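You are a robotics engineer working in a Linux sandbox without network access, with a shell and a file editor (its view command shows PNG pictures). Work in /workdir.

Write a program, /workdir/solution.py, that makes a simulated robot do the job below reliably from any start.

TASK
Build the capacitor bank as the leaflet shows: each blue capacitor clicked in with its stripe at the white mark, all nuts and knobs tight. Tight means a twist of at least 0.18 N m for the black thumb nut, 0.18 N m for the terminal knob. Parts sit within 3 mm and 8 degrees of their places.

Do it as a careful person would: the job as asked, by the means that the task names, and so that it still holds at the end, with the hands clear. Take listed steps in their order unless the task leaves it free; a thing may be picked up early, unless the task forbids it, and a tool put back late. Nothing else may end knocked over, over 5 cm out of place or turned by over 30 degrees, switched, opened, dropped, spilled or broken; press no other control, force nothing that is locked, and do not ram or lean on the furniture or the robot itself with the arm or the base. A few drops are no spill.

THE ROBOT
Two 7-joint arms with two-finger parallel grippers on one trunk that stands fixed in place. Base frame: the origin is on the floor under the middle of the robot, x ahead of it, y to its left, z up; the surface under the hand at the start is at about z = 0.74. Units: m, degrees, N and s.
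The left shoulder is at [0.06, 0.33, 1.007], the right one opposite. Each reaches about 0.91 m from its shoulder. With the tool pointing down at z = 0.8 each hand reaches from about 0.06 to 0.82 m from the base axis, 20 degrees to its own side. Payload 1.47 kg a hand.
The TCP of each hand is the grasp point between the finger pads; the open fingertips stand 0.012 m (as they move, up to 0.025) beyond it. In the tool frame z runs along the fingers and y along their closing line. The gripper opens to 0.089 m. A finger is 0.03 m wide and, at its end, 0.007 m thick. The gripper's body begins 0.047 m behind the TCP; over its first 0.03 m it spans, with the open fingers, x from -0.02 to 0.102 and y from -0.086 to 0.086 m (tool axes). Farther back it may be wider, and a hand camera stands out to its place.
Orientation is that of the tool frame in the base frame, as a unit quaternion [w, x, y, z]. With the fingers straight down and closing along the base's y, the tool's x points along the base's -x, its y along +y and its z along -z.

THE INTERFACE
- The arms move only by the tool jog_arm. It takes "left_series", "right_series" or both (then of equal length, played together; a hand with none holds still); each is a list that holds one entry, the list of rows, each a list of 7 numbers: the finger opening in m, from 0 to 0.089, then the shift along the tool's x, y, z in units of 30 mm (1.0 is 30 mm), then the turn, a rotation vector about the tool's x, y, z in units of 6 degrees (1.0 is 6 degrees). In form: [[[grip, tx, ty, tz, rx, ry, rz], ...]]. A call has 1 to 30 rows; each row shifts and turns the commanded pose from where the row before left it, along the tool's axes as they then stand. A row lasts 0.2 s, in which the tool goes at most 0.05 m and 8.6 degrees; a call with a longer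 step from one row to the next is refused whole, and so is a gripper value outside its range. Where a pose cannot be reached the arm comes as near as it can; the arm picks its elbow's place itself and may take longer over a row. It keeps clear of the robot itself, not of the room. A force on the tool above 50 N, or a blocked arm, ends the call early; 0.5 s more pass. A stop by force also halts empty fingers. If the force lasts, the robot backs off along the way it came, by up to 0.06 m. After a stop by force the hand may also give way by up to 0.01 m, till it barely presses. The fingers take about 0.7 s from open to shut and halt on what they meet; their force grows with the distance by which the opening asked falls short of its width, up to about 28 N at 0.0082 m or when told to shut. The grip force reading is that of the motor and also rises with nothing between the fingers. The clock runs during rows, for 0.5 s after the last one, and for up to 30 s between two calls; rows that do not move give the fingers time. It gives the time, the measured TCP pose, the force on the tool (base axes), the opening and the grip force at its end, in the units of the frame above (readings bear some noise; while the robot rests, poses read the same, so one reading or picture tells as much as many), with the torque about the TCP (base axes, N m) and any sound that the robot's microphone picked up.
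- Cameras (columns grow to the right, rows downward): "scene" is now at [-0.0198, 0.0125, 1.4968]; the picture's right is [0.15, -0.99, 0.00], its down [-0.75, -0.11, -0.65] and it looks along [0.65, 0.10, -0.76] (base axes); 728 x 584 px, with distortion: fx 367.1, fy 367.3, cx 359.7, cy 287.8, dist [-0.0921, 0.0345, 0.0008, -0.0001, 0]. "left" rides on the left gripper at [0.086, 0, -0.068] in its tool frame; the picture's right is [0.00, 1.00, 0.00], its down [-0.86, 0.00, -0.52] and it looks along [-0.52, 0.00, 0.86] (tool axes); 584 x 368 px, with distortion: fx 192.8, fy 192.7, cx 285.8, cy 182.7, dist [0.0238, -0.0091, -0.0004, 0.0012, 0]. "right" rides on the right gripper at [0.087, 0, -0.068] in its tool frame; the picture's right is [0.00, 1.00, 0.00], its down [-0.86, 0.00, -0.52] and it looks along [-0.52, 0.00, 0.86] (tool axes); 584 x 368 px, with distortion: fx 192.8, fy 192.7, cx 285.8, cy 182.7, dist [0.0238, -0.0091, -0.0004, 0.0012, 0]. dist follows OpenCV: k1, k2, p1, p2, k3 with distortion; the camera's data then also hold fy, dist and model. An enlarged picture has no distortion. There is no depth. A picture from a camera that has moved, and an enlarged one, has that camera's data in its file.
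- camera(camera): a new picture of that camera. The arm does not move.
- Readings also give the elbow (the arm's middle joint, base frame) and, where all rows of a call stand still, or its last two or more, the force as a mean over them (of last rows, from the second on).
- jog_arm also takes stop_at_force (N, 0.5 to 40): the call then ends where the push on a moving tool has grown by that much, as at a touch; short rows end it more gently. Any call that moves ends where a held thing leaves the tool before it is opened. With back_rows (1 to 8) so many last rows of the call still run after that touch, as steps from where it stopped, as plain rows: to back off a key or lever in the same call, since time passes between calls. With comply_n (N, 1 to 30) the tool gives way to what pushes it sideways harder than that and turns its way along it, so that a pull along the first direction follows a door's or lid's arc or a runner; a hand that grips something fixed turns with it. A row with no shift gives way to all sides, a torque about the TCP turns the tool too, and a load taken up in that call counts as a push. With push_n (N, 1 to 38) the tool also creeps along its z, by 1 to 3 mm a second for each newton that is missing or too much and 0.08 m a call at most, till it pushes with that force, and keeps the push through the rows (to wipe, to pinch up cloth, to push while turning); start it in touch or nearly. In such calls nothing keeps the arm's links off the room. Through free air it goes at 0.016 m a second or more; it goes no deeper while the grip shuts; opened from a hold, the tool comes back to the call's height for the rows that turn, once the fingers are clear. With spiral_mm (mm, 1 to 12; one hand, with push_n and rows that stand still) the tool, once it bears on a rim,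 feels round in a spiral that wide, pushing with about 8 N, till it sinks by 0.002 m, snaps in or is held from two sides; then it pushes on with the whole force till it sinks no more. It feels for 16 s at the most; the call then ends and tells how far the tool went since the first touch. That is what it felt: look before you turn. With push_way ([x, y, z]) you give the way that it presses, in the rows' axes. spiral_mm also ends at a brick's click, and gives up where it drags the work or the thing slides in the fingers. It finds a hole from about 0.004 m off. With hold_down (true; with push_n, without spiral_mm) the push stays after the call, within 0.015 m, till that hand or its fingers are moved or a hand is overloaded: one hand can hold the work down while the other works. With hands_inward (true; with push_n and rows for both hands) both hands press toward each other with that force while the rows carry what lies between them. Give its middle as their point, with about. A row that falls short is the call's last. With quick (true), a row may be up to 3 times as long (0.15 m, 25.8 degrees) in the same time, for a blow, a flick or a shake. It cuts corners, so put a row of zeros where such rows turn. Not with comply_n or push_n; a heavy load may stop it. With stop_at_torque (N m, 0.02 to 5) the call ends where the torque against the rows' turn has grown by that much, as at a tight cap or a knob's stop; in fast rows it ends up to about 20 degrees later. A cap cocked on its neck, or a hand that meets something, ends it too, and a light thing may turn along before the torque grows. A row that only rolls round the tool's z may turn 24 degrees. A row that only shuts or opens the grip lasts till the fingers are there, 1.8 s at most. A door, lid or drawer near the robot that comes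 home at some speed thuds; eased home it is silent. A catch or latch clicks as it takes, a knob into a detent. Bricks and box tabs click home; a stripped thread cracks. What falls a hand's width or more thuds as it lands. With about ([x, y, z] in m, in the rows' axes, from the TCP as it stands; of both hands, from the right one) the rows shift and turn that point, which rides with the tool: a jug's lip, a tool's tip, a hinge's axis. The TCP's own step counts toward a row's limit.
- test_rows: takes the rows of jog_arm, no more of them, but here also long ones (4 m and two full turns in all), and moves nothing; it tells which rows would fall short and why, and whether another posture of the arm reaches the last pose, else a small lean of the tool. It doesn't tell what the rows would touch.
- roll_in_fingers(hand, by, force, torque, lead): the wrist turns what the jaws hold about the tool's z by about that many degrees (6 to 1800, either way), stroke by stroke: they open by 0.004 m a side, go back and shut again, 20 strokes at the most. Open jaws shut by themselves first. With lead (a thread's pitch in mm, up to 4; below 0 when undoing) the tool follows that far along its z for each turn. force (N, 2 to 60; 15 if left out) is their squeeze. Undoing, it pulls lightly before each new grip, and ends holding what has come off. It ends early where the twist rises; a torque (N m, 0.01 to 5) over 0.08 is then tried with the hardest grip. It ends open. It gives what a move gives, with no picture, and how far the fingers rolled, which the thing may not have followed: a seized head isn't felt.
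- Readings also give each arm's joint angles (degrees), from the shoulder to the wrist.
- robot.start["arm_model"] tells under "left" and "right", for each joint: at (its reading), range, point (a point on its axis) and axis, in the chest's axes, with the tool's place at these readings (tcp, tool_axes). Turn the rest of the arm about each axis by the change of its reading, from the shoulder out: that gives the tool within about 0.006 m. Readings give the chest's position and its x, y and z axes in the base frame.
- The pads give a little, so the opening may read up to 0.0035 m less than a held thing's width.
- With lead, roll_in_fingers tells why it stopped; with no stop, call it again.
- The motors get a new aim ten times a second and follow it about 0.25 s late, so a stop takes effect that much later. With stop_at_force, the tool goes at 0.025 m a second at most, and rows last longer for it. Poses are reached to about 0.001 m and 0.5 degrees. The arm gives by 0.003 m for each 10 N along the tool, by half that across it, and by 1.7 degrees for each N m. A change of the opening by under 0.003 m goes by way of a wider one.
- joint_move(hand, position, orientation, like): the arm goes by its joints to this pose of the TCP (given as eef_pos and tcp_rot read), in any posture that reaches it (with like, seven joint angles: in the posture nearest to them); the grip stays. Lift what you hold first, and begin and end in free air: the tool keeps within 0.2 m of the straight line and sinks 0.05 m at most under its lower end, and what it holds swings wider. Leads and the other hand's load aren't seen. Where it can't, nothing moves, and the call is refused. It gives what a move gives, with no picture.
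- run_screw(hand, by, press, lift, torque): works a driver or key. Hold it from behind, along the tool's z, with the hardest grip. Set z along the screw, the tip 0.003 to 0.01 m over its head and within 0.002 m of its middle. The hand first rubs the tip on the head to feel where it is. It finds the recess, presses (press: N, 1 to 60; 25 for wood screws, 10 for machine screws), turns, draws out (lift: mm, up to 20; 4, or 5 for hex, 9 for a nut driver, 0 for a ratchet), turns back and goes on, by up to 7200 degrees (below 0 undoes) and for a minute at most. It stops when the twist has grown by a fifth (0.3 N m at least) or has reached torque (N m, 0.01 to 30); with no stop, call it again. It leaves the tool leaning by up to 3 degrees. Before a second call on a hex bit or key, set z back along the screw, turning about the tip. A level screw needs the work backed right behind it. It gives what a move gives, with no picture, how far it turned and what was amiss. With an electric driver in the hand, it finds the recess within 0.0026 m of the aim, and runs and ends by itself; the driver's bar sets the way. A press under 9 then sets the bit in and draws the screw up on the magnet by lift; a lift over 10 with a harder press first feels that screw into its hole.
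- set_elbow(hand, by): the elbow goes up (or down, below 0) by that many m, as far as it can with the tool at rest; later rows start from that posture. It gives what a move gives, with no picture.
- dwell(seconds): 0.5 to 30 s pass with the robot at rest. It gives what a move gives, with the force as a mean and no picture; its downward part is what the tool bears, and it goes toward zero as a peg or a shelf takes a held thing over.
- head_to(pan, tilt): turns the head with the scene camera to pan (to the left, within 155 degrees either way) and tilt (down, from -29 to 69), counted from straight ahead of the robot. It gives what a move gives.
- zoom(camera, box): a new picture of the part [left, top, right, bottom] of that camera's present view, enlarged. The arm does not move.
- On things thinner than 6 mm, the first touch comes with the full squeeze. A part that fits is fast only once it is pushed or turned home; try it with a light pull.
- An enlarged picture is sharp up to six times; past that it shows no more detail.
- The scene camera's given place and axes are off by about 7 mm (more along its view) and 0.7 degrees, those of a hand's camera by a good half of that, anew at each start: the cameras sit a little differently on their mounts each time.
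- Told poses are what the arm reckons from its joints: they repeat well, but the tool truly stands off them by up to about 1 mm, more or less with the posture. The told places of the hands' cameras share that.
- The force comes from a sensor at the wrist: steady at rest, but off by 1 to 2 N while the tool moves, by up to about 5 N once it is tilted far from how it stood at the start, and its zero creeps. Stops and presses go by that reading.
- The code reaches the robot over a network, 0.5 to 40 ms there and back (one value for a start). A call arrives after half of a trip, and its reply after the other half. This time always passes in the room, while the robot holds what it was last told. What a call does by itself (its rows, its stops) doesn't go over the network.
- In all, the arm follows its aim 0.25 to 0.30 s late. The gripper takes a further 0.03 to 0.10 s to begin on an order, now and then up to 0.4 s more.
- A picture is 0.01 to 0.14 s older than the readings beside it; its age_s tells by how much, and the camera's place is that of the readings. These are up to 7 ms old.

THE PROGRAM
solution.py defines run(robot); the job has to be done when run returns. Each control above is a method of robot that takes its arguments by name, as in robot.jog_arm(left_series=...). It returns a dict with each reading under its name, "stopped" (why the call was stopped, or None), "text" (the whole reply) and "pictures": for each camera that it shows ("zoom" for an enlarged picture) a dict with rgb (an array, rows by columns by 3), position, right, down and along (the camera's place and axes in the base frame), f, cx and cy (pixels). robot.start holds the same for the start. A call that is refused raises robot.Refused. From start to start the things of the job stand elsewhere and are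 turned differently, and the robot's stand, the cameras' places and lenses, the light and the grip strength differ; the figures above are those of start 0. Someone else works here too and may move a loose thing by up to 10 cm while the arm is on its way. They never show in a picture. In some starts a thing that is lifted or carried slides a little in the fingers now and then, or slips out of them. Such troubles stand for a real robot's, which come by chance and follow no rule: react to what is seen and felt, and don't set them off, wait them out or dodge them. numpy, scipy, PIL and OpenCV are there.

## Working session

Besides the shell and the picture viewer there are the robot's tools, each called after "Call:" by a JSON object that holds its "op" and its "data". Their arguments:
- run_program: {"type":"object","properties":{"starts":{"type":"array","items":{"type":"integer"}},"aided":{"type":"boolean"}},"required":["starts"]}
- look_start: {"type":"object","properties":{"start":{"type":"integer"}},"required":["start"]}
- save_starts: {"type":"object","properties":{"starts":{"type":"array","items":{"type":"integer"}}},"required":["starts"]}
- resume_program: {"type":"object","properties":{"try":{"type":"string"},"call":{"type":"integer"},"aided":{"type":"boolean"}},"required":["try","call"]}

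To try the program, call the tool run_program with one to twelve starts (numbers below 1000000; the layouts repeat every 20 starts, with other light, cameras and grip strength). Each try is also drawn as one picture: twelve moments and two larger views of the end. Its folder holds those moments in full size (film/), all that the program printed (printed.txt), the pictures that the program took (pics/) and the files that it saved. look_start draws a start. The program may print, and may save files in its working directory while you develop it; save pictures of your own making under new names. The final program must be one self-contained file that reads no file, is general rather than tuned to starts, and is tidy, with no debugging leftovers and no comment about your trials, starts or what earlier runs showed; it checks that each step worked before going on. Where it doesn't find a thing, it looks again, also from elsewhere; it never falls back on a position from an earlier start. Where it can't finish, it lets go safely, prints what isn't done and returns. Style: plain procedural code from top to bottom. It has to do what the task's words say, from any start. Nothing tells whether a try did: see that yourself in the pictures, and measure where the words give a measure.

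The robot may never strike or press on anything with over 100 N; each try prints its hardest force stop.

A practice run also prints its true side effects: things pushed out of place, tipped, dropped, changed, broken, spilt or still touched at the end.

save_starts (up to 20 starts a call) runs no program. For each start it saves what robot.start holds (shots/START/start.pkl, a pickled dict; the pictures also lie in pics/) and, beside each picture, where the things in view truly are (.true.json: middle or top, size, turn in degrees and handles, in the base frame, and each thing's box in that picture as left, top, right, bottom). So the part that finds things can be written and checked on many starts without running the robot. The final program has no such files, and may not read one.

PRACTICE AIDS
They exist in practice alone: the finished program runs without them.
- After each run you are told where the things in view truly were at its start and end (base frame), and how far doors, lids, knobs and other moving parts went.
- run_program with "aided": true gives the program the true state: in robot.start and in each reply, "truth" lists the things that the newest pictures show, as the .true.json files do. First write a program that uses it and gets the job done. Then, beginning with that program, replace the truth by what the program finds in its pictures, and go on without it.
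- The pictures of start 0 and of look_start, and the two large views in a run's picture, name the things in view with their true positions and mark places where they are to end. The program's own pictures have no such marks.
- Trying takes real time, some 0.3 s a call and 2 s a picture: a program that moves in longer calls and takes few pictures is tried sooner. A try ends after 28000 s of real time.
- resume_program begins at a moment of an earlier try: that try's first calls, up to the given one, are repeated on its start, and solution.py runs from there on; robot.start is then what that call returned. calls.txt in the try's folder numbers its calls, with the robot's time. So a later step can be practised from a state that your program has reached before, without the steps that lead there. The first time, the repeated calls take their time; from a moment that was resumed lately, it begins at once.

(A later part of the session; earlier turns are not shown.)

```bash
cd /workdir/dev; cat src/c_move.py
```

```text
# ---------------------------------------------------------------- moving the arms

ARMS = {hand: {"grip": 89.0, "held": None, "exact": False, "parked": False} for hand in SHOULDER}
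PARK = {"left": tool_pose((200, 720, 280), 70), "right": tool_pose((200, -720, 280), -70)}
PARK_JOINTS = (-65, -12, 0, 121, 0, 71, 0)
OVER_ALL = 92


class Setback(Exception):
    """A step went wrong, and what is on the bench has to be looked at again."""


def call(control, **arguments):
    reply = getattr(WORLD["robot"], control)(**arguments)
    WORLD["readings"].update(reply)
    WORLD["heard"] += re.findall("snap|pop", str(reply.get("heard")))
    return reply


def told(hand):
    w, x, y, z = WORLD["readings"][hand + "_tcp_rot"]
    return frame(Rotation.from_quat([x, y, z, w]).as_matrix(), np.array(WORLD["readings"][hand + "_eef_pos"]) * 1000 - BENCH)


def opening(hand):
    return WORLD["readings"][hand + "_gripper_width"] * 1000


def raised(at, height):
    return pose(z=height) @ at


def wrist_of(hand, tools):
    """How far out the wrist is against the arm's length, and the angle of the last joint."""
    wrist = tools[..., :3, 3] - 247 * tools[..., :3, 2] - SHOULDER[hand]
    radius = norm(wrist[..., :2], axis=-1)
    forearm = np.stack([wrist[..., 0], wrist[..., 1], -0.27 * radius], -1)
    hinge = np.cross(tools[..., :3, 2], forearm)
    turn = np.degrees(np.arctan2(-(tools[..., :3, 0] * hinge).sum(-1), (tools[..., :3, 1] * hinge).sum(-1)))
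    return np.where(radius > 190, np.hypot(radius - 76, wrist[..., 2]) - 630, np.inf), turn


def reachable(hand, tools, lift=0, spare=0):
    """Whether the hand gets to these tool poses, and to the same ones lifted."""
    beyond, turn = wrist_of(hand, tools)
    return (np.maximum(beyond, wrist_of(hand, raised(tools, lift))[0]) < -spare) & (abs(turn) < 158)


@functools.cache
def hand_points(width, pitch):
    """Points on the hand's surface and along its rims, in the tool frame."""
    solids = hand_solids(width)
    points = [skin(solids, 2 * pitch)[:, :3]]
    for outline, z0, z1, _ in solids:
        for start, end in zip(outline, np.roll(outline, -1, 0)):
            rim = np.linspace(start, end, int(norm(end - start) / pitch) + 1, endpoint=False)
            points += [np.c_[rim, np.full(len(rim), z)] for z in (z0, z1)]
    return np.vstack(points)


def headroom(tools, points, heights):
    """The least height of these tool points over what is under them."""
    world = placed(tools, points)
    return (world[..., 2] - height_at(heights, world)).min(-1)


def rows_to(start, path, grip, pace):
    rows = []
    for goal in path:
        whole = step_of(inv(start) @ goal)
        count = int(max(norm(whole[:3]) / pace, norm(whole[3:]) / 8.4)) + 1
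        shares = motion(np.outer(np.arange(count + 1) / count, whole))
        for before, after in zip(shares, shares[1:]):
            step = step_of(inv(before) @ after)
            rows.append([float(value) for value in (grip / 1000, *step[:3] / 30, *step[3:] / 6)])
        start = goal
    return rows


def glide(hand, path, grip=None, pace=48, **options):
    """Moves the tool through these poses and tells why it stopped, if it did."""
    arm = ARMS[hand]
    arm["grip"], arm["parked"] = arm["grip"] if grip is None else float(np.clip(grip, 0, 89)), False
    rows, arm["aim"] = rows_to(arm["aim"], path, arm["grip"], pace), path[-1]
    for first in range(0, len(rows), 30):
        stopped = call("jog_arm", **{hand + "_series": [rows[first:first + 30]]}, **options)["stopped"]
        if stopped:
            break
    if stopped or "push_n" in options:
        arm["aim"], arm["exact"] = told(hand), False
    held = arm["held"]
    if held and ("left the tool" in (stopped or "") or opening(hand) < 0.45 * held["width"]):
        arm["held"], WORLD["lost at"], WORLD["slipped"] = None, told(hand)[:3, 3], True
        raise Setback(f"the {held['kind']} slipped out")
    return stopped


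def elbow_drift(hand):
    """How far the joints are from the posture with the elbow upright."""
    joints, tool = np.array(WORLD["readings"][hand + "_joint angles"]), told(hand)
    upright = -np.sign(SHOULDER[hand][1]) * direction(tool[:3, 3] - 247 * tool[:3, 2] - SHOULDER[hand])
    return np.array([joints[0] - upright, 0, joints[2], 0, 0, 0, 0])


def move_joints(hand, goal, like):
    x, y, z, w = Rotation.from_matrix(goal[:3, :3]).as_quat()
    call("joint_move", hand=hand, position=((goal[:3, 3] + BENCH) / 1000).tolist(),
         orientation=[float(value) for value in (w, x, y, z)], like=[float(angle) for angle in like])
    ARMS[hand].update(aim=goal, exact=True)


def settle(hand):
    """In free air, makes the arm's own aim the same as the one noted here, and brings an empty arm's elbow upright."""
    arm = ARMS[hand]
    for _ in range(5):
        drift = elbow_drift(hand) * (not arm["held"] and lean_of(arm["aim"]) > 145)
        move_joints(hand, arm["aim"], WORLD["readings"][hand + "_joint angles"] - np.clip(drift, -30, 30))
        if not 15 < abs(elbow_drift(hand)).max() < abs(drift).max():
            break


def untwist(hand):
    """If the empty arm's wrist has flipped over, takes it back to its plain posture at its parking place."""
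    arm, joints = ARMS[hand], WORLD["readings"][hand + "_joint angles"]
    if joints[5] < 5 or abs(joints[4]) > 110:
        glide(hand, [raised(arm["aim"], max(230 - arm["aim"][2, 3], 1))])
        arm["aim"], arm["exact"] = told(hand), False
        with contextlib.suppress(WORLD["robot"].Refused):
            move_joints(hand, PARK[hand], PARK_JOINTS)


def home_in(hand, goal):
    """Goes to a pose close by, then takes out the sideways error that the arm still tells."""
    glide(hand, [goal])
    miss = (goal - told(hand))[:2, 3]
    if 0.35 < norm(miss) < 4:
        glide(hand, [pose(*miss) @ goal])
    return pose(*(ARMS[hand]["aim"] - goal)[:2, 3])


def danger(height, room):
    """What each mm of carrying costs, this much higher than need be and this near the bench's edge."""
    return height / 12 + np.maximum(90 - room, 0) / 6


def low_track(hand, ends, heights, radius):
    """The corners of the least dangerous way for a carried part of this radius."""
    disc = cv2.getStructuringElement(cv2.MORPH_ELLIPSE, (2 * int(radius / 5) + 1,) * 2)
    tops = cv2.dilate(heights[::5, ::5], disc)[::3, ::3]
    spots = GRID_LOW + 15 * np.stack(np.indices(tops.shape)[::-1], -1).reshape(-1, 2)
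    bench = cv2.fillConvexPoly(np.zeros(tops.shape, np.uint8), ((WORLD["outline"] - GRID_LOW) / 15).round().astype(np.int32), 1)
    costs = 1 + danger(tops, 15 * cv2.distanceTransform(bench, cv2.DIST_L2, 3)).ravel()
    costs += 50 * (abs(norm(spots - SHOULDER[hand][:2], axis=1) - 465) > 225)
    cells = np.arange(tops.size).reshape(tops.shape)
    here = np.tile(cells[:-1, 1:-1].ravel(), 4)
    there = here + np.repeat([1, tops.shape[1] - 1, tops.shape[1], tops.shape[1] + 1], len(here) // 4)
    links = coo_matrix(((costs[here] + costs[there]) * norm(spots[here] - spots[there], axis=1), (here, there)), (tops.size,) * 2)
    first, last = (norm(spots - end, axis=1).argmin() for end in ends)
    onward, track = dijkstra(links, False, last, True)[1], [first]
    while onward[track[-1]] >= 0:
        track.append(onward[track[-1]])
    return cv2.approxPolyDP(spots[track].astype(np.float32), 12, False)[1:-1, 0]


def route(hand, start, goal, points, heights, detour=None):
    """Poses from over start to over goal that keep the tool's points above the heights, or None.

    With a detour, a part is being carried: that goes round things rather than over them.
    """
    leans = [step_of(inv(tool_pose((0, 0, 0), heading_of(end))) @ end)[3:] for end in (start, goal)]
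    turn, (first, last) = wrap(heading_of(goal) - heading_of(start)), (start[:2, 3], goal[:2, 3])
    joint, carrying = WORLD["readings"][hand + "_joint angles"][6] * np.sign(SHOULDER[hand][1]), detour is not None
    tracks = [[(1 - pull) * (first + last) / 2 + pull * SHOULDER[hand][:2]] for pull in (0, 0.2, 0.4)]
    best = np.inf, None
    for vias, spin, timing in itertools.product([detour] * carrying + tracks, (turn, turn - np.copysign(360, turn)), range(4)):
        track = np.array([first, *vias, last])
        covered = np.r_[0, norm(np.diff(track, axis=0), axis=1).cumsum()]
        keys = np.c_[track, covered / (covered[-1] + 1e-6)]
        if timing:
            pivot = (0, len(track) // 2, len(track) - 1)[timing - 1]
            keys = np.c_[np.insert(track, pivot, track[pivot], 0), np.arange(len(track) + 1) > pivot]
        keys[-1, 2] = 1
        swing = np.hypot(spin, norm(leans[1] - leans[0])) * 5.7
        lengths = np.maximum(norm(np.diff(keys[:, :2], axis=0), axis=1), swing * np.diff(keys[:, 2])) + 1e-6
        if lengths.sum() > best[0]:
            continue
        along = np.cumsum([0] + [length / (4 * count) for length in lengths for count in [int(length / 44) + 1] for _ in range(4 * count)])
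        x, y, share = (np.interp(along, np.r_[0, lengths.cumsum()], keys[:, k]) for k in range(3))
        zero = np.zeros((len(along), 3))
        tools = (motion(np.c_[x, y, zero, heading_of(start) + spin * share]) @ tool_pose((0, 0, 0), 0)
                 @ motion(np.c_[zero, leans[0] + np.outer(share, leans[1] - leans[0])]))
        turns = np.unwrap(wrist_of(hand, raised(tools, start[2, 3]))[1], period=360)
        turns += 360 * round((joint - turns[0]) / 360) * (abs(turns[0]) > 160)
        if abs(turns).max() > max(166, abs(turns[0]) + 3):
            continue
        need = -headroom(tools, points, heights)
        end = max(need[-1], goal[2, 3])
        need = np.where(abs(along[:, None] - along) < 30, need, -np.inf).max(1)
        need[0], need[-1] = max(need[0], start[2, 3]), max(need[-1], end)
        need = np.minimum(np.maximum.accumulate(need), np.maximum.accumulate(need[::-1])[::-1])
        z = tools[:, 2, 3] = (need - (1 if carrying else 0.4) * abs(along[:, None] - along)).max(1)
        cost = along[-1] + 4 * (z.max() - max(start[2, 3], goal[2, 3]))
        if carrying:
            cost += danger(np.maximum(z - start[2, 3] - 21, 0), np.array([room_to_edge(spot) for spot in zip(x, y)]))[1:] @ np.diff(along)
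        if cost < best[0] and wrist_of(hand, tools)[0].max() < max(4, wrist_of(hand, start)[0]):
            best = cost, [*tools[::4], raised(goal, end - goal[2, 3])]
    return best[1]


def way_to(hand, start, goal, held=None, grip=89, others=THINGS):
    """An empty hand goes over everything; a held part is carried as low as is safe."""
    heights = height_map(others, 9)
    if held:
        points = np.vstack([hand_points(round(held["width"]), 12), placed(held["grasp"], SKIN[held["kind"]][:, :3])])
        detour = low_track(hand, (start[:2, 3], goal[:2, 3]), heights, min(SIZE[held["kind"]] + 12, 60))
        return route(hand, start, goal, points, heights + 21, detour)
    return route(hand, start, goal, hand_points(round(grip), 12), np.maximum(heights + 12, OVER_ALL))


def with_halts(start, path):
    """The path with halts at its corners, which the lagging arm would cut."""
    out, before = [], np.zeros(3)
    for at in path:
        move = (at - start)[:3, 3]
        if norm(move) > 3:
            out += [start] * 2 * bool(move @ before < 0.6 * norm(move) * norm(before))
            before = move
        if not np.allclose(at, start, atol=0.01):
            out, start = out + [at], at
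    return out + [path[-1]] * (not out)


def rise(hand):
    """Lifts an empty hand straight out from among the things."""
    arm = ARMS[hand]
    lift = OVER_ALL - placed(arm["aim"], hand_points(round(arm["grip"]), 12))[:, 2].min()
    if lift > 1:
        glide(hand, [raised(arm["aim"], lift)])
    if not arm["exact"]:
        settle(hand)


def travel(hand, goal, grip=89):
    """Takes the hand to the goal, or to the lowest free place straight above it."""
    arm = ARMS[hand]
    if not arm["held"]:
        for other in ARMS:
            if other != hand and goal is not PARK[hand]:
                park(other)
        rise(hand)
        untwist(hand)
    path = way_to(hand, arm["aim"], goal, arm["held"], grip)
    if path is None:
        raise Setback(f"the {hand} hand has no free way")
    stopped = glide(hand, with_halts(arm["aim"], path), None if arm["held"] else grip)
    miss = step_of(inv(arm["aim"]) @ told(hand))
    if stopped or norm(miss[:3]) > 12 or norm(miss[3:]) > 4:
        arm["aim"], arm["exact"] = told(hand), False
        raise Setback(f"the {hand} hand did not get through: {stopped}")
    if not arm["exact"] or norm(miss[:3]) > 2.5 or norm(miss[3:]) > 1.2 or (not arm["held"] and abs(elbow_drift(hand)).max() > 15):
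        settle(hand)


def park(hand):
    if not ARMS[hand]["parked"]:
        travel(hand, PARK[hand])
        ARMS[hand]["parked"] = True


def arm_agrees(hand, goals):
    """Asks the arm whether it can go on through these poses, by way of the ones between."""
    start, rows = ARMS[hand]["aim"], []
    for goal in goals:
        path = route(hand, start, goal, np.zeros((1, 3)), np.zeros(GRID_SHAPE, np.int16))
        if path is None:
            return False
        for at in path[3:-1:3] + path[-1:]:
            step, start = step_of(inv(start) @ at), at
            rows.append([float(value) for value in (0.08, *step[:3] / 30, *step[3:] / 6)])
    try:
        return not any("fall short" in key for key in call("test_rows", **{hand + "_series": [rows]}))
    except WORLD["robot"].Refused:
        return False
```

```bash
cd /workdir/dev; cat src/d_look.py
```

```text
# ---------------------------------------------------------------- looking

LENS = {}


def camera_of(picture):
    axes = np.column_stack([picture[axis] for axis in ("right", "down", "along")])
    return frame(axes, np.array(picture["position"]) * 1000 - BENCH)


def hand_view(hand):
    lens = LENS[hand]
    return {"pose": told(hand) @ lens["mount"] @ lens["fix"], "f": lens["f"], "centre": lens["centre"]}


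def look(hand, points=None, margin=8):
    """A view from a hand's camera, enlarged about these points if any are given."""
    size, held = LENS[hand]["size"], ARMS[hand]["held"]
    middle, half = size / 2, size / 2
    if points is not None:
        pixels, depth = project(hand_view(hand), points)
        half = size * np.clip(((np.ptp(pixels, axis=0) / 2 + margin * LENS[hand]["f"] / depth.min()) / size).max(), 0.1, 0.5)
        middle = np.clip((pixels.min(0) + pixels.max(0)) / 2, half, size - half)
    picture = call("zoom", camera=hand, box=[int(value) for value in (*(middle - half), *(middle + half))])["pictures"]["zoom"]
    cover = [placed(told(hand), corners(solid)) for solid in hand_solids(opening(hand))[3:]]
    cover.append(placed(told(hand), corners(block(-22, 25, -86, 86, -62, -47, "black"))))
    if held:
        cover += hulls_of([{"kind": held["kind"], "pose": told(hand) @ held["grasp"]}])
    return new_view(picture["rgb"], camera_of(picture) @ LENS[hand]["fix"], picture["f"], (picture["cx"], picture["cy"]), cover)


def scene_view():
    for hand in ARMS:
        park(hand)
    width, height = LENS["scene"]["size"]
    boxes = [[int(left * width), int(0.2 * height), int((left + 0.51) * width), int(0.71 * height)] for left in (0, 0.49)]
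    tiles = [call("zoom", camera="scene", box=box)["pictures"]["zoom"] for box in boxes]
    rgb, focal, centre = mosaic(tiles)
    return new_view(rgb, camera_of(tiles[0]) @ LENS["scene"]["fix"], focal, centre)


def nearest_hand(point):
    return min(ARMS, key=lambda hand: norm(point[:2] - SHOULDER[hand][:2]) + 120 * ARMS[hand]["parked"])


def bearing(hand, point):
    return direction(point - SHOULDER[hand])


def go_and_face(hand, point, heading=None, distance=195):
    """Takes the hand to where its camera sees the point from that far, as near that heading as it can."""
    heading = heading_of(ARMS[hand]["aim"]) if heading is None else heading
    options = []
    for turn, tilt, off_axis in itertools.product(range(-180, 180, 20), (0, 20, 40, -20), (25, 5, -8)):
        sight = distance * np.array([-np.sin(np.radians(off_axis)), 0, np.cos(np.radians(off_axis))])
        tool = tool_pose(point, heading + turn, tilt) @ pose(*-(LENS[hand]["mount"][:3, 3] + sight))
        options.append((abs(turn) + 1.2 * abs(tilt) + 25 - off_axis, raised(tool, max(0, OVER_ALL + 20 - tool[2, 3]))))
    heights = height_map(THINGS, 20)
    for _, tool in sorted(options, key=lambda option: option[0]):
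        if reachable(hand, tool, 10) and headroom(tool, hand_points(89, 12), heights) > 12:
            return travel(hand, tool)
    raise Setback(f"the {hand} camera can't get to see that place")


def set_board(at):
    WORLD["board"]["pose"] = pose(*at[:2, 3], 0, direction(at[:2, 0]))
    for thing in THINGS:
        if "seat" in thing:
            thing["pose"] = WORLD["board"]["pose"] @ thing["seat"]


def board_seeds():
    return [pose(x, y) @ WORLD["board"]["pose"] for x, y in itertools.product(range(-100, 101, 50), repeat=2)]


def sight_board(view, search=True):
    """Measures the board anew, and tells whether this view showed it."""
    board = WORLD["board"]
    at, share, doubt = max((fit_edges("board", board["pose"], [view], height_map(THINGS), (4, 4, 0.7, 0.1, 0.1, 1.5), windows=windows)
                            for windows in ((2, 1, 0.6, 0.5), (5, 4, 3, 2, 1.4, 1, 0.6, 0.5))), key=lambda fit: fit[1])
    if share < 0.4 and search:
        proofs, before = [evidence(view, "board", loose())], board["pose"]
        set_board(search_pose("board", board_seeds(), proofs, (25, 25, 0, 0, 0, 8), rounds=18)[0])
        if sight_board(view, False):
            return True
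        set_board(before)
    if share < 0.4 or doubt[:2].max() > 1:
        return False
    set_board(at)
    return True


def calibrate():
    """Finds how the hand cameras sit on their mounts, from views of the board all round."""
    board, sightings = WORLD["board"], []
    for hand in ARMS:
        for turn, aside in ((-135, 95), (-45, -95), (45, 95), (135, -95)):
            heading = bearing(hand, board["pose"][:3, 3]) + turn
            go_and_face(hand, placed(pose(*board["pose"][:2, 3], 20, heading), [(0, aside, 0)])[0], heading, 235)
            view = look(hand)
            rough, _ = search_pose("board", [board["pose"]] * 4, [evidence(view, "board", [])], (15, 15, 0, 0, 0, 3))
            heights = height_map([{"kind": "board", "pose": rough}])
            at, share, _ = fit_edges("board", rough, [view], heights, (5, 5, 8, 1, 1, 2), windows=(5, 3, 2, 1, 0.6, 0.5))
            if share > 0.45:
                sightings.append((hand, view, at))
                set_board(at)
    if any(sum(seen == hand for seen, _, _ in sightings) < 2 for hand in ARMS):
        raise Setback("a hand camera did not find the board")
    marks = EDGES["board"][::12, :3]

    def misses(values):
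        fixes = dict(zip(ARMS, motion(values[3:].reshape(2, 6))))
        truly = placed(pose(values[0], values[1], 0, values[2]), marks)
        out = [(project(dict(view, pose=view["pose"] @ fixes[hand]), truly)[0] - project(view, placed(at, marks))[0]).ravel()
               for hand, view, at in sightings]
        return np.concatenate(out + [values[3:] / np.tile([5, 5, 5, 0.5, 0.5, 0.5], 2)])

    first = np.r_[board["pose"][:2, 3], direction(board["pose"][:2, 0]), np.zeros(12)]
    solved = least_squares(misses, first, loss="soft_l1")
    if np.percentile(abs(solved.fun), 90) > 1.5:
        raise Setback("the views of the board do not agree")
    set_board(pose(solved.x[0], solved.x[1], 0, solved.x[2]))
    for hand, fix in zip(ARMS, motion(solved.x[3:].reshape(2, 6))):
        LENS[hand]["fix"] = LENS[hand]["fix"] @ fix


def get_bearings():
    """Finds everything on the bench and sets the cameras right by the board."""
    for pan, tilt in ((0, 52), (0, 42), (20, 52), (-20, 52)):
        call("head_to", pan=pan, tilt=tilt)
        view = scene_view()
        if find_bench(view):
            break
    else:
        raise Setback("the board is not in sight")
    seen, _, _ = fit_edges("board", WORLD["board"]["pose"], [view], height_map(THINGS), (5, 5, 8, 0.6, 0.6, 2), windows=(5, 3, 2, 2))
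    calibrate()
    measured = WORLD["board"]["pose"]
    correction = inv(view["pose"]) @ measured @ inv(seen) @ view["pose"]
    if norm(correction[:3, 3]) < 40:
        LENS["scene"]["fix"] = LENS["scene"]["fix"] @ correction
    view = scene_view()
    find_bench(view)
    if norm((WORLD["board"]["pose"] - measured)[:2, 3]) < 10:
        set_board(measured)
    discover([view])
    recheck(view)
    if all_there():
        note_backdrop(view)


def survey():
    """Looks over the whole bench for what has moved or is missing."""
    view, board = scene_view(), WORLD["board"]
    at, share = search_pose("board", board_seeds(), [evidence(view, "board", loose())], (25, 25, 0, 0, 0, 10), rounds=18)
    if share > 0.3 and norm((at - board["pose"])[:2, 3]) > 12:
        set_board(at)
    recheck(view)
    discover([view])


def all_there():
    return not any(missing(kind) for kind in STOCK)


def look_round(point, turns):
    """Looks for missing parts about this point, from one side after the other."""
    hand, views = nearest_hand(point), []
    for turn in sorted(turns, key=lambda turn: abs(turn - wrap(heading_of(ARMS[hand]["aim"]) - bearing(hand, point)))):
        if not all_there() and room_to_edge(point) > -30:
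            with contextlib.suppress(Setback):
                go_and_face(hand, point, bearing(hand, point) + turn, 215)
                views.append(look(hand))
                sight_board(views[-1], over_board(point, 60))
                recheck(views[-1], 280)
                discover(views, 280)


def search_bench(thorough):
    """Looks for missing parts: where one was lost, from the head, then all round the board and over the bench."""
    if "lost at" in WORLD:
        point = np.r_[WORLD.pop("lost at")[:2], 20]
        look_round(point, (-120, 0, 120) if over_board(point, 60) else (0,))
    if not all_there():
        survey()
    for point in placed(WORLD["board"]["pose"], [(-70, 0, 20), (70, 0, 20)]):
        look_round(point, (-135, -45, 45, 135))
    if thorough:
        for y, x in itertools.product(range(-500, 501, 200), (350, 550, 750)):
            look_round(np.array([x, y, 0.0]), (0,))


def measure_upright(hand, thing, view):
    """Measures a part that should stand upright on the mat, and tells whether it does."""
    kind, others = thing["kind"], things_but(thing)
    proofs = [evidence(view, kind, others)]
    at, share = search_pose(kind, [thing["pose"]] * 3, proofs, (3, 3, 0, 0, 0, 60 if kind == "capacitor" else 4))
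    if share < 0.5 or (kind in THREADED and search_pose(kind, [turned_about(kind, at, 180, 0)], proofs, (2, 2, 0, 0, 0, 0))[1] > share):
        return False
    at, share, _ = fit_edges(kind, at, [view], height_map(others), (3, 3, 0.01, 0.01, 0.01, 0.01 if kind in ROUND else 3),
                             windows=(2 + SIZE[kind] / 20, 3, 2, 1, 0.6, 0.6))
    thing["pose"] = pose(*at[:2, 3], 0, direction(at[:2, 0]))
    return share > 0.35 and (kind != "capacitor" or read_stripe(hand, thing, view))


def read_stripe(hand, thing, view):
    """Finds a capacitor's turn by the white sector on its top, from other sides too if the top glares."""
    for turn in (None, 0, 110, -110):
        if turn is not None:
            go_and_face(hand, middle_of(thing), bearing(hand, middle_of(thing)) + turn)
            view = look(hand, corners_of(thing))
        at = fit_edges("capacitor", thing["pose"], [view], height_map(things_but(thing)), (1, 1, 0.01, 0.01, 0.01, 0.01))[0]
        at, contrast = turned_to_stripe(view, at)
        if contrast > 0.15:
            thing["pose"] = turned_to_cross(view, at)
            return True
    return False


def measure_anyhow(hand, thing, view):
    """Measures a part that may lie in any way and on anything, from three sides. Tells whether it is there."""
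    kind, others, views = thing["kind"], things_but(thing), [view]
    for turn in (110, -110):
        point, axis = middle_of(thing), thing["pose"][:3, 2]
        start = wrap(direction(views[0]["pose"][:2, 3] - point[:2]) - bearing(hand, point))
        endwise = kind == "capacitor" and abs(axis[2]) < 0.5 and not over_board(point)
        go_and_face(hand, point, direction(turn * axis) + 15 if endwise else bearing(hand, point) + np.clip(wrap(start + turn), -150, 150))
        views.append(look(hand, corners_of(thing), 30))
        proofs = [evidence(view, kind, others) for view in views]
        at, _ = search_pose(kind, [thing["pose"]] * 4 + seeds_at(kind, point, False), proofs, (8, 8, 12, 15, 15, 15), False, 20)
        thing["pose"] = turned_about(kind, at, 180 * (at[:3, 2] @ axis < 0), 0)
    at, share = max((search_pose(kind, [turned_about(kind, at, flip, yaw) for yaw in range(0, 360, 45)], proofs, (2, 2, 2, 6, 6, 8), False, 18)
                     for flip in (0, 180)), key=lambda fit: agreement(kind, fit[0][None], proofs)[0])
    if placed(at, CORNERS[kind])[:, 2].min() < 2.5:
        at, share = search_pose(kind, [at], proofs, (1, 1, 0, 3, 3, 3))
    if kind == "strap" and lean_of(at) > 90:
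        at = turned_about(kind, at, 180, 0)
    if lean_of(at) < 15:
        fine, fitting, _ = fit_edges(kind, at, views, height_map(others), (2, 2, 2, 4, 4, 0.01 if kind in ROUND else 3))
        at = fine if fitting > 0.3 else at
    thing["pose"] = pose(*at[:2, 3], 0, direction(at[:2, 0])) if at[2, 3] < 2.5 and lean_of(at) < 4 else at
    if kind == "capacitor" and lean_of(at) < 15 and share > 0.3:
        read_stripe(hand, thing, views[-1])
    return share > 0.3


def inspect(hand, thing, heading=None):
    """Goes over a loose part and measures it. Tells whether it is still there."""
    go_and_face(hand, middle_of(thing), heading)
    view = look(hand)
    sight_board(view, False)
    if recheck(view, 280):
        discover([view], 280)
    if any(other is thing for other in THINGS):
        view = look(hand, corners_of(thing), 20)
        if lean_of(thing["pose"]) < 10 and on_mat(thing) and measure_upright(hand, thing, view) or measure_anyhow(hand, thing, view):
            if thing["kind"] == "snubber" and lean_of(thing["pose"]) < 10:
                thing["pose"] = turned_to_label(view, thing["pose"])
            return True
        give_up(thing)
    return False


def measure_held(hand, least_slide):
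    """Measures how the held part sits in the fingers, and tells whether it could. A smaller slide than the least counts as none."""
    held, tool = ARMS[hand]["held"], told(hand)
    kind, at = held["kind"], told(hand) @ held["grasp"]
    view = look(hand, np.vstack([placed(raised(at, slide), CORNERS[kind]) for slide in (0, -12)]), 3)
    view["open"][:] = 1
    doubt = np.array([1.5, 1, 3, 0.2, 1.5, 0.01 if kind in ROUND else 1.5])
    flat, best = np.zeros(GRID_SHAPE, np.int16), (None, 0, None)
    for pitch, slide in itertools.product((0, 5, -5), (0, 3, 6, 9, 12, 15, 18, -3, -6)):
        start = tool @ motion([0, 0, slide, 0, pitch, 0]) @ held["grasp"]
        best = max(best, fit_edges(kind, start, [view], flat, doubt, tool[:3, :3], (2, 1, 0.6, 0.6)), key=lambda fit: fit[1])
        if best[1] > 0.75 or (slide == -6 and best[1] > 0.5):
            break
    if best[1] < 0.35:
        return False
    found, middle = best[0], placed(best[0], [MIDDLE[kind]])[0]
    slide, ray = (middle - placed(at, [MIDDLE[kind]])[0]) @ tool[:3, 2], middle - view["pose"][:3, 3]
    if abs(slide) < least_slide:
        found = pose(*-ray * slide / (ray @ tool[:3, 2])) @ found
    held["grasp"] = inv(tool) @ (turned_to_cross(view, found) if kind == "capacitor" else found)
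    return True
```

```bash
cd /workdir/dev; sed -n 1,330p src/e_work.py
```

```text
# ---------------------------------------------------------------- planning grasps

STEPS = ([("capacitor", pose(x, y, 14)) for x, y in CUPS] + [("strap", pose(0, 27, 64))]
         + [("nut", pose(x, 27, 74)) for x in (-92, 92)]
         + [("red bar", pose(-43, -67, 34, 180)), ("blue bar", pose(43, -67, 34)), ("snubber", pose(0, -67, 15)),
            ("red knob", pose(-43, -67, 39)), ("blue knob", pose(43, -67, 39))])

# How each kind is put in. The fingers take it this far along its x, with their tips this far above
# its underside, at this width. Its underside can first touch at "entry" and goes down to "rest".
BAR = {"along": 55, "tips": 1.6, "width": 21, "entry": 48.2, "rest": 34, "slack": 1.6, "force": 5}
KNOB = {"along": 0, "tips": 7.5, "width": 26, "entry": 48.2, "rest": 45, "slack": 1.8, "force": 4, "seated tips": 12.5}
FITTING = {
    "capacitor": {"along": 0, "tips": 12, "width": 35, "entry": 24, "rest": 14, "force": 17, "seated tips": 50},
    "strap": {"along": 0, "tips": 2, "width": 40, "entry": 82.5, "rest": 64, "slack": 2.5, "force": 5},
    "nut": {"along": 0, "tips": 2, "width": 26, "entry": 82.5, "rest": 79.8, "slack": 1.4, "force": 4, "seated tips": 3},
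    "snubber": {"along": 0, "tips": 10, "width": 26, "entry": 25.2, "rest": 15, "slack": 2.5, "force": 5},
    "red bar": BAR, "blue bar": BAR, "red knob": KNOB, "blue knob": KNOB,
}
TORQUE = 0.3


def patch(xs, ys, zs):
    return np.array(list(itertools.product(xs, ys, zs)), float)


# Other ways to hold a part: the axis to close along, the width, the points that the pads may bear
# on, how many of them they must, and the points that the fingers have to miss.
NOTHING = np.zeros((0, 3))
BAR_PINCHES = [(1, 21, np.vstack([patch(range(36, 70, 3), [0], [2]), patch([68], [0], range(5, 22, 3))]), 6, NOTHING),
               (0, 4.5, patch([67.7], range(-8, 9, 4), range(10, 33, 4)), 8, patch([67.7], range(-11, 12, 2), [0, 5])),
               (2, 4, patch(range(4, 50, 5), range(-8, 9, 4), [2]), 10, patch([65, 70], range(-11, 12, 2), [2]))]
KNOB_PINCHES = [(1, 26, patch([0], [0], np.arange(10, 22, 1.5)), 4, NOTHING)]
PINCHES = {
    "capacitor": [(1, 35, patch([0], [0], range(3, 48, 3)), 4, NOTHING)],
    "strap": [(1, 40, patch(range(-12, 13, 6), [0], (3, 5, 7)), 10, NOTHING)],
    "nut": [(1, 26, patch([0], [0], np.arange(6, 14.1, 1)), 5, NOTHING)],
    "snubber": [(1, 26, patch(range(-12, 13, 6), [0], range(5, 32, 5)), 8, NOTHING),
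                (0, 46, patch([0], range(-10, 11, 2), [*range(3, 21, 2), 27, 29, 31]), 5, patch([0], range(-9, 10, 2), [23.5])),
                (2, 34, patch(range(-12, 13, 6), range(-10, 11, 4), [17]), 8, NOTHING)],
    "red bar": BAR_PINCHES, "blue bar": BAR_PINCHES, "red knob": KNOB_PINCHES, "blue knob": KNOB_PINCHES,
}


def fitting_grip(kind, spin, tips="tips"):
    """The tool's pose on an upright part that is to be put in."""
    fitting = FITTING[kind]
    return tool_pose((fitting["along"], 0, fitting[tips] + tip_reach(fitting["width"])), spin)


def fitting_options(kind, seat):
    """The grips, the part's poses at rest that go with them, and their costs."""
    spins = range(0, 360, 20) if kind in THREADED else (0, 180, 12, -12, 168, -168, 24, -24) if kind in ROUND else (0, 180)
    turns = range(0, 360, 30) if kind in THREADED else (0, 180) if kind == "strap" else (0,)
    rest = raised(seat, FITTING[kind]["rest"] - seat[2, 3])
    pairs = list(itertools.product(spins, turns))
    costs = [3 * abs((spin + 90) % 180 - 90) * (kind == "capacitor") + 60 * ("bar" in kind and spin == 0) for spin, _ in pairs]
    return (np.array([fitting_grip(kind, spin) for spin, _ in pairs]),
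            np.array([rest @ pose(yaw=turn) for _, turn in pairs]), np.array(costs))


def untried(pick):
    """Whether no pick like this one has failed."""
    return not any(norm(step[:3]) < 12 and norm(step[3:]) < 18 for step in (step_of(inv(other) @ pick) for other in FAILED_PICKS))


def direct_plan(thing, seat):
    """The hand, the grip and the rest on the board with which a part goes straight in, or None."""
    kind, width = thing["kind"], FITTING[thing["kind"]]["width"]
    if lean_of(thing["pose"]) > 8:
        return None
    grips, rests, costs = fitting_options(kind, seat)
    picks, places, options = thing["pose"] @ grips, WORLD["board"]["pose"] @ rests @ grips, []
    for hand in ARMS:
        turns = wrist_of(hand, picks)[1], wrist_of(hand, places)[1]
        total = costs + 0.5 * abs(turns[0] - turns[1]) + 0.3 * abs(turns[1]) + 0.1 * abs(turns[0]) + 25 * ARMS[hand]["parked"]
        total += RANDOM.random(len(total)) * WORLD["whim"]
        options += [(total[k], hand, k) for k in np.flatnonzero(reachable(hand, picks, 80) & reachable(hand, places, 50))]
    near, wide = height_map(things_but(thing), 1), height_map(things_but(thing), 3 if on_mat(thing) else 1)
    for _, hand, k in sorted(options):
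        if (headroom(picks[k], hand_points(width + (14 if on_mat(thing) else 8), 4), wide) > 0.5
                and headroom(places[k], hand_points(width + 8, 4), near) > 0.5 and untried(picks[k])):
            if way_to(hand, picks[k], places[k], {"kind": kind, "grasp": inv(grips[k]), "width": width}, others=things_but(thing)):
                return hand, grips[k], rests[k]
    return None


@functools.cache
def pinch_grips(kind, number):
    """All sound tool poses of a pinch, in the part's frame, with their costs."""
    axis, width, bearing_points, least, forbidden = PINCHES[kind][number]
    axes = np.eye(3)[:, [(axis + 2) % 3, axis, (axis + 1) % 3]]
    tip = tip_reach(width)
    turns = [motion([0, 0, 0, 0, angle, 0]) @ pose(yaw=flip) for angle in range(0, 360, 10) for flip in (0, 180)]
    shifts = [pose(x, 0, depth - tip) for x in range(-21, 22, 3) for depth in (*np.arange(-14, 15, 2), 18, 22, 27, 33)]
    grips = (frame(axes, bearing_points.mean(0)) @ np.array(turns)[:, None] @ np.array(shifts)).reshape(-1, 4, 4)
    on, off, whole = (placed(inv(grips), points) for points in (bearing_points, forbidden, SKIN[kind][::3, :3]))
    touching = (abs(on[..., 0]) < 13.5) & (on[..., 2] < tip - 1) & (on[..., 2] > tip - 37)
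    good = ((touching.sum(1) >= least) & (whole[..., 2].min(1) > -42)
            & ~((abs(off[..., 0]) < 17) & (off[..., 2] < tip + 2)).any(1))
    depth = np.where(touching, np.minimum(tip - on[..., 2], 15 - abs(on[..., 0])), 0).max(1)
    costs = 90 * least / np.clip(touching.sum(1), 1, 3 * least) + 4 * np.maximum(9 - depth, 0) + 0.5 * abs(on[..., 0].mean(1))
    return grips[good], costs[good]


def tilt_cost(tilts):
    return np.where((tilts > -36) & (tilts < 64), np.where(tilts < 0, -0.8, 0.5) * tilts, np.inf)


def shifting_options(thing):
    """Ways to take a part as it lies and to set it down as near upright as may be, the best first.

    Each is the hand, the width, the grip in the part's frame, and the tool's height, tilt and roll at setting down.
    """
    kind, at, options = thing["kind"], thing["pose"], []
    level = direction(at[2, :2]) if lean_of(at) > 1 else 0
    spins = [pose(yaw=level + turn) for turn in range(0, 180, 15)] if kind in ROUND else [np.eye(4)]
    flank, another_go = (1, 0, 0) if kind in ROUND else (0, 1, 0), 20 if over_board(middle_of(thing), 30) else 250
    rests = [((0, 0, 1), 0), (flank, another_go), (np.negative(flank), another_go), ((0, 0, -1), 2 * another_go)]
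    for (number, (axis, width, *_)), spin in itertools.product(enumerate(PINCHES[kind]), spins):
        slant = abs(np.degrees(np.arcsin(np.clip((at @ spin)[2, axis], -1, 1))))
        if slant > 32:
            continue
        grips, costs = pinch_grips(kind, number)
        rim = np.vstack([corners(solid) for solid in hand_solids(width + 4)])
        picks = at @ spin @ grips
        costs = costs + 2 * slant + tilt_cost(np.degrees(np.arctan2(picks[:, 2, 0], -picks[:, 2, 2])))
        keep = np.isfinite(costs) & (picks[:, 2, :3] @ rim.T + picks[:, 2, 3:] > 0.8).all(1)
        grips, costs, picks = grips[keep], costs[keep], picks[keep]
        for (side, rank), lean in itertools.product(rests, (0, 15, -15)):
            if side[axis] or (side[2] < 0 and "bar" in kind):
                continue
            up = Rotation.from_rotvec(lean * np.eye(3)[axis], degrees=True).apply(side)
            ups = up @ grips[:, :3, :3]
            tilts = np.degrees(np.arctan2(ups[:, 0], -ups[:, 2]))
            heights = grips[:, :3, 3] @ up - (CORNERS[kind] @ up).min()
            for hand in ARMS:
                total = costs + rank + 2 * abs(lean) + tilt_cost(tilts) + 0.15 * abs(wrist_of(hand, picks)[1]) + 40 * ARMS[hand]["parked"]
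                total += RANDOM.random(len(total)) * WORLD["whim"]
                good = np.isfinite(total) & ((ups @ rim.T).min(1) + heights > 1.5) & reachable(hand, picks, 85)
                options += [(total[k], hand, width, spin @ grips[k], heights[k], tilts[k], 0) for k in np.flatnonzero(good)]
    return [option[1:] for option in sorted(options, key=lambda option: option[0])]


def plucking_options(thing):
    """Ways to take a part by any two opposite sides and to set it down as it hangs, the best first.

    One that already lies free on the mat is set down aslant, to tip it onto another side.
    """
    kind, options = thing["kind"], []
    roll = 42 * (lean_of(thing["pose"]) > 20 and on_mat(thing))
    points = np.vstack([SKIN[kind][::1 + len(SKIN[kind]) // 400, :3], CORNERS[kind]])
    span = int(SIZE[kind] / 4)
    shifts = np.array([(x, depth) for x in range(-4 * span, 4 * span + 1, 3) for depth in range(-2 * span, 2 * span + 6, 2)])
    for heading, tilt in itertools.product(range(0, 360, 10), (0, 20, 40, 60, -20)):
        tool, up = tool_pose(middle_of(thing), heading, tilt), tool_pose((0, 0, 0), 0, tilt, roll)[2, :3]
        x, y, z = placed(inv(tool) @ thing["pose"], points).T
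        beyond = np.maximum(abs(x - shifts[:, :1]) - 15, z - shifts[:, 1:])
        high, low, inner_high, inner_low = (np.where(beyond < rim, side * y, -1e3) for rim in (2.5, -2.5) for side in (1, -1))
        widths = high.max(1) + low.max(1)
        bearings = [(side >= side.max(1)[:, None] - 0.6) for side in (inner_high, inner_low)]
        one, other = (bearing @ np.c_[x, z] / bearing.sum(1)[:, None] for bearing in bearings)
        skew = norm(one - other, axis=1) / np.maximum(widths, 8)
        good = ((widths > 3) & (widths < 70) & (widths - inner_high.max(1) - inner_low.max(1) < 1.5)
                & (skew < 0.6) & (shifts[:, 1] - z.min() < 60))
        for k in np.flatnonzero(good):
            pick = tool @ pose(shifts[k, 0], (high[k].max() - low[k].max()) / 2, shifts[k, 1] - tip_reach(widths[k]))
            grip = inv(thing["pose"]) @ pick
            bearing_height = -(placed(inv(grip), CORNERS[kind]) @ up).min()
            fall = max(2 - (hand_points(round(widths[k]) + 16, 12) @ up).min() - bearing_height, 0)
            cost = (100 * skew[k] + 1.5 * norm(one[k] + other[k]) + 0.5 * abs(tilt) + 3 * fall
                    + 4 * max(beyond[k, bearings[0][k]].min() + 8, 0))
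            options += [(cost + 40 * ARMS[hand]["parked"] + RANDOM.random() * WORLD["whim"], hand, widths[k], grip,
                         bearing_height + fall, tilt, roll) for hand in ARMS if reachable(hand, pick, 70)]
    return [option[1:] for option in sorted(options, key=lambda option: option[0])]


def settled(at):
    """A part that is set down nearly upright rocks onto its underside."""
    return pose(*at[:2, 3], 0, direction(at[:2, 0])) if lean_of(at) < 20 else at


def free_places(hand, held, stance, start, seat, reserved):
    """Tool poses, as high and as tilted as the stance, that set the held part down on free mat, from where it is best taken on."""
    kind, heights = held["kind"], height_map(THINGS + reserved, 6)
    room = cv2.distanceTransform((heights == 0).astype(np.uint8), cv2.DIST_L2, 3)
    spots = [(x, y) for x in range(200, 760, 25) for y in range(-600, 601, 25) if room_to_edge((x, y)) > 45 + 0.4 * SIZE[kind]]
    tools = (np.array([pose(*spot) for spot in spots])[:, None]
             @ np.array([pose(yaw=heading) @ stance for heading in range(0, 360, 20)])).reshape(-1, 4, 4)
    tools = tools[reachable(hand, tools, 85, 10)]
    parts = tools @ held["grasp"]
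    footprints = placed(parts, CORNERS[kind][::1 + 3 * (kind in ROUND)])
    gaps = np.minimum(height_at(room, footprints).min(1), height_at(room, parts[:, :3, 3]))
    beyond, turns = wrist_of(hand, tools)
    costs = (norm(tools[:, :2, 3] - start[:2, 3], axis=1) + 0.5 * abs(turns - wrist_of(hand, start)[1])
             + abs(turns) * (180 - lean_of(stance)) / 40 + 4 * np.maximum(55 - gaps, 0)
             + 3 * np.maximum(110 - np.array([room_to_edge(part[:2, 3]) for part in parts]), 0))
    if lean_of(parts[0]) > 20:
        costs += 3 * np.maximum(beyond + 130, 0) + 3 * np.maximum(110 - gaps, 0) + 1.5 * abs(turns)
    elif seat is not None:
        grips, rests, _ = fitting_options(kind, seat)
        places, onward = WORLD["goal"] @ rests @ grips, np.zeros(len(tools), bool)
        for taker in ARMS:
            for grip in np.unique(grips[reachable(taker, places, 50)], axis=0)[::1 + 3 * (kind in THREADED)]:
                onward |= reachable(taker, parts @ grip, 80, 15)
        costs += 600 * ~onward + 0.5 * norm(parts[:, :2, 3] - places[0, :2, 3], axis=1)
    for k in np.argsort(costs + 1e4 * (gaps < 10))[:300]:
        if (gaps[k] >= 10 and headroom(tools[k], hand_points(round(held["width"]) + 16, 6), heights) > 0
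                and not height_at(heights, placed(parts[k], SKIN[kind][:, :3])).any()
                and min(map(room_to_edge, footprints[k])) > 30):
            yield tools[k]


# ---------------------------------------------------------------- handling parts

def poised(thing, pick, width):
    """The pose just over a part from which the fingers go down to the pick in their own planes."""
    up = np.array([0, 0, 1]) - pick[2, 1] * pick[:3, 1]
    lift = corners_of(thing)[:, 2].max() + 6 - placed(pick, hand_points(round(width), 12))[:, 2].min()
    return pose(*up / up[2] * lift) @ pick


def reach_for(hand, thing, pick, width, spare):
    """Comes down over a part, with the fingers opened by spare beyond its width."""
    above = poised(thing, pick, width)
    travel(hand, above, width + spare)
    if on_mat(thing):
        glide(hand, [above])
    glide(hand, [above, pick], stop_at_force=5)
    if told(hand)[2, 3] > pick[2, 3] + 2.5:
        FAILED_PICKS.append(pick)
        raise Setback(f"a finger met something by the {thing['kind']}")


def take(hand, thing, grip, width, spare):
    arm = ARMS[hand]
    reach_for(hand, thing, thing["pose"] @ grip, width, spare)
    glide(hand, [arm["aim"]], 0)
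    if not 0.5 * width < opening(hand) < width + 5:
        glide(hand, [arm["aim"]], max(width, opening(hand)) + spare)
        give_up(thing)
        FAILED_PICKS.append(arm["aim"])
        WORLD["lost at"] = middle_of(thing)
        raise Setback(f"the fingers did not get the {thing['kind']}")
    grasp = inv(told(hand)) @ thing["pose"]
    grasp[1] = inv(grip)[1]
    forget(thing)
    arm["held"] = {"kind": thing["kind"], "grasp": motion(step_of(grasp)), "width": width}


def let_go(hand, spare):
    arm = ARMS[hand]
    held, arm["held"] = arm["held"], None
    THINGS.append({"kind": held["kind"], "pose": told(hand) @ held["grasp"]})
    if spare:
        glide(hand, [arm["aim"]], held["width"] + spare)
    return THINGS[-1]


def lower(hand, goal, force):
    """Lowers the held part till it bears with that force. After a touch the hand gives way, so it has to press on."""
    glide(hand, [goal], pace=3, stop_at_force=force)
    for _ in range(3):
        if clicked():
            return
        glide(hand, [ARMS[hand]["aim"]] * 8, push_n=force)
        if WORLD["readings"][hand + "_force"][2] > 0.5 * force:
            return


def set_down(hand, place):
    travel(hand, place)
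    lower(hand, place, 3)
    thing = let_go(hand, 16)
    thing["pose"] = settled(thing["pose"])
    thing["pose"] = raised(thing["pose"], -corners_of(thing)[:, 2].min())
    rise(hand)


def put_back(hand):
    """Sets down what the hand still holds, on the nearest free mat, or else where it is."""
    arm, held = ARMS[hand], ARMS[hand]["held"]
    for skipped in (0, 5, 25, None):
        tool = arm["aim"]
        down = raised(tool, -placed(tool @ held["grasp"], CORNERS[held["kind"]])[:, 2].min())
        with contextlib.suppress(Setback):
            if skipped is None:
                lower(hand, down, 3)
                let_go(hand, 8)
            else:
                for place in itertools.islice(free_places(hand, held, pose(*-tool[:2, 3]) @ down, tool, None, []), skipped, skipped + 10):
                    if way_to(hand, tool, place, held):
                        return set_down(hand, place)
        if not arm["held"]:
            return


def shift(thing, seat, reserved=()):
    """Moves a measured part to free mat and turns it upright, or as near as one grip allows."""
    others, options = things_but(thing), functools.cache(lambda planner: planner(thing))
    for planner, spare, margin in ((shifting_options, 16, 3), (shifting_options, 9, 1), (plucking_options, 12, 2),
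                                   (plucking_options, 8, 1), (shifting_options, 5, 0), (plucking_options, 5, 0)):
        heights, tried = height_map(others, margin), 0
        for hand, width, grip, height, *leans in options(planner):
            pick, points = thing["pose"] @ grip, hand_points(round(width + spare), 4)
            if headroom(pick, points, heights) < 0.5 or headroom(poised(thing, pick, width), points, heights) < 0.5 or not untried(pick):
                continue
            held = {"kind": thing["kind"], "grasp": inv(grip), "width": width}
            forget(thing)
            stance = tool_pose((0, 0, height), 0, *leans)
            places = list(itertools.islice(free_places(hand, held, stance, pick, seat, list(reserved)), 40))
            onward = (place for place in places if not reserved and direct_plan(dict(held, pose=settled(place @ held["grasp"])), seat))
            places = [place for place in [*itertools.islice(onward, 2), *places[:3]] if way_to(hand, pick, place, held)]
            THINGS.append(thing)
            for place in places[:3]:
                if arm_agrees(hand, [raised(pick, 60), pick, raised(place, 60), place]):
                    take(hand, thing, grip, width, spare)
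                    return set_down(hand, place)
            tried += 1
            if tried > 25:
                break
    give_up(thing)
    raise Setback(f"no grip frees the {thing['kind']}")


def underside(hand):
    return (told(hand) @ ARMS[hand]["held"]["grasp"])[2, 3]
```

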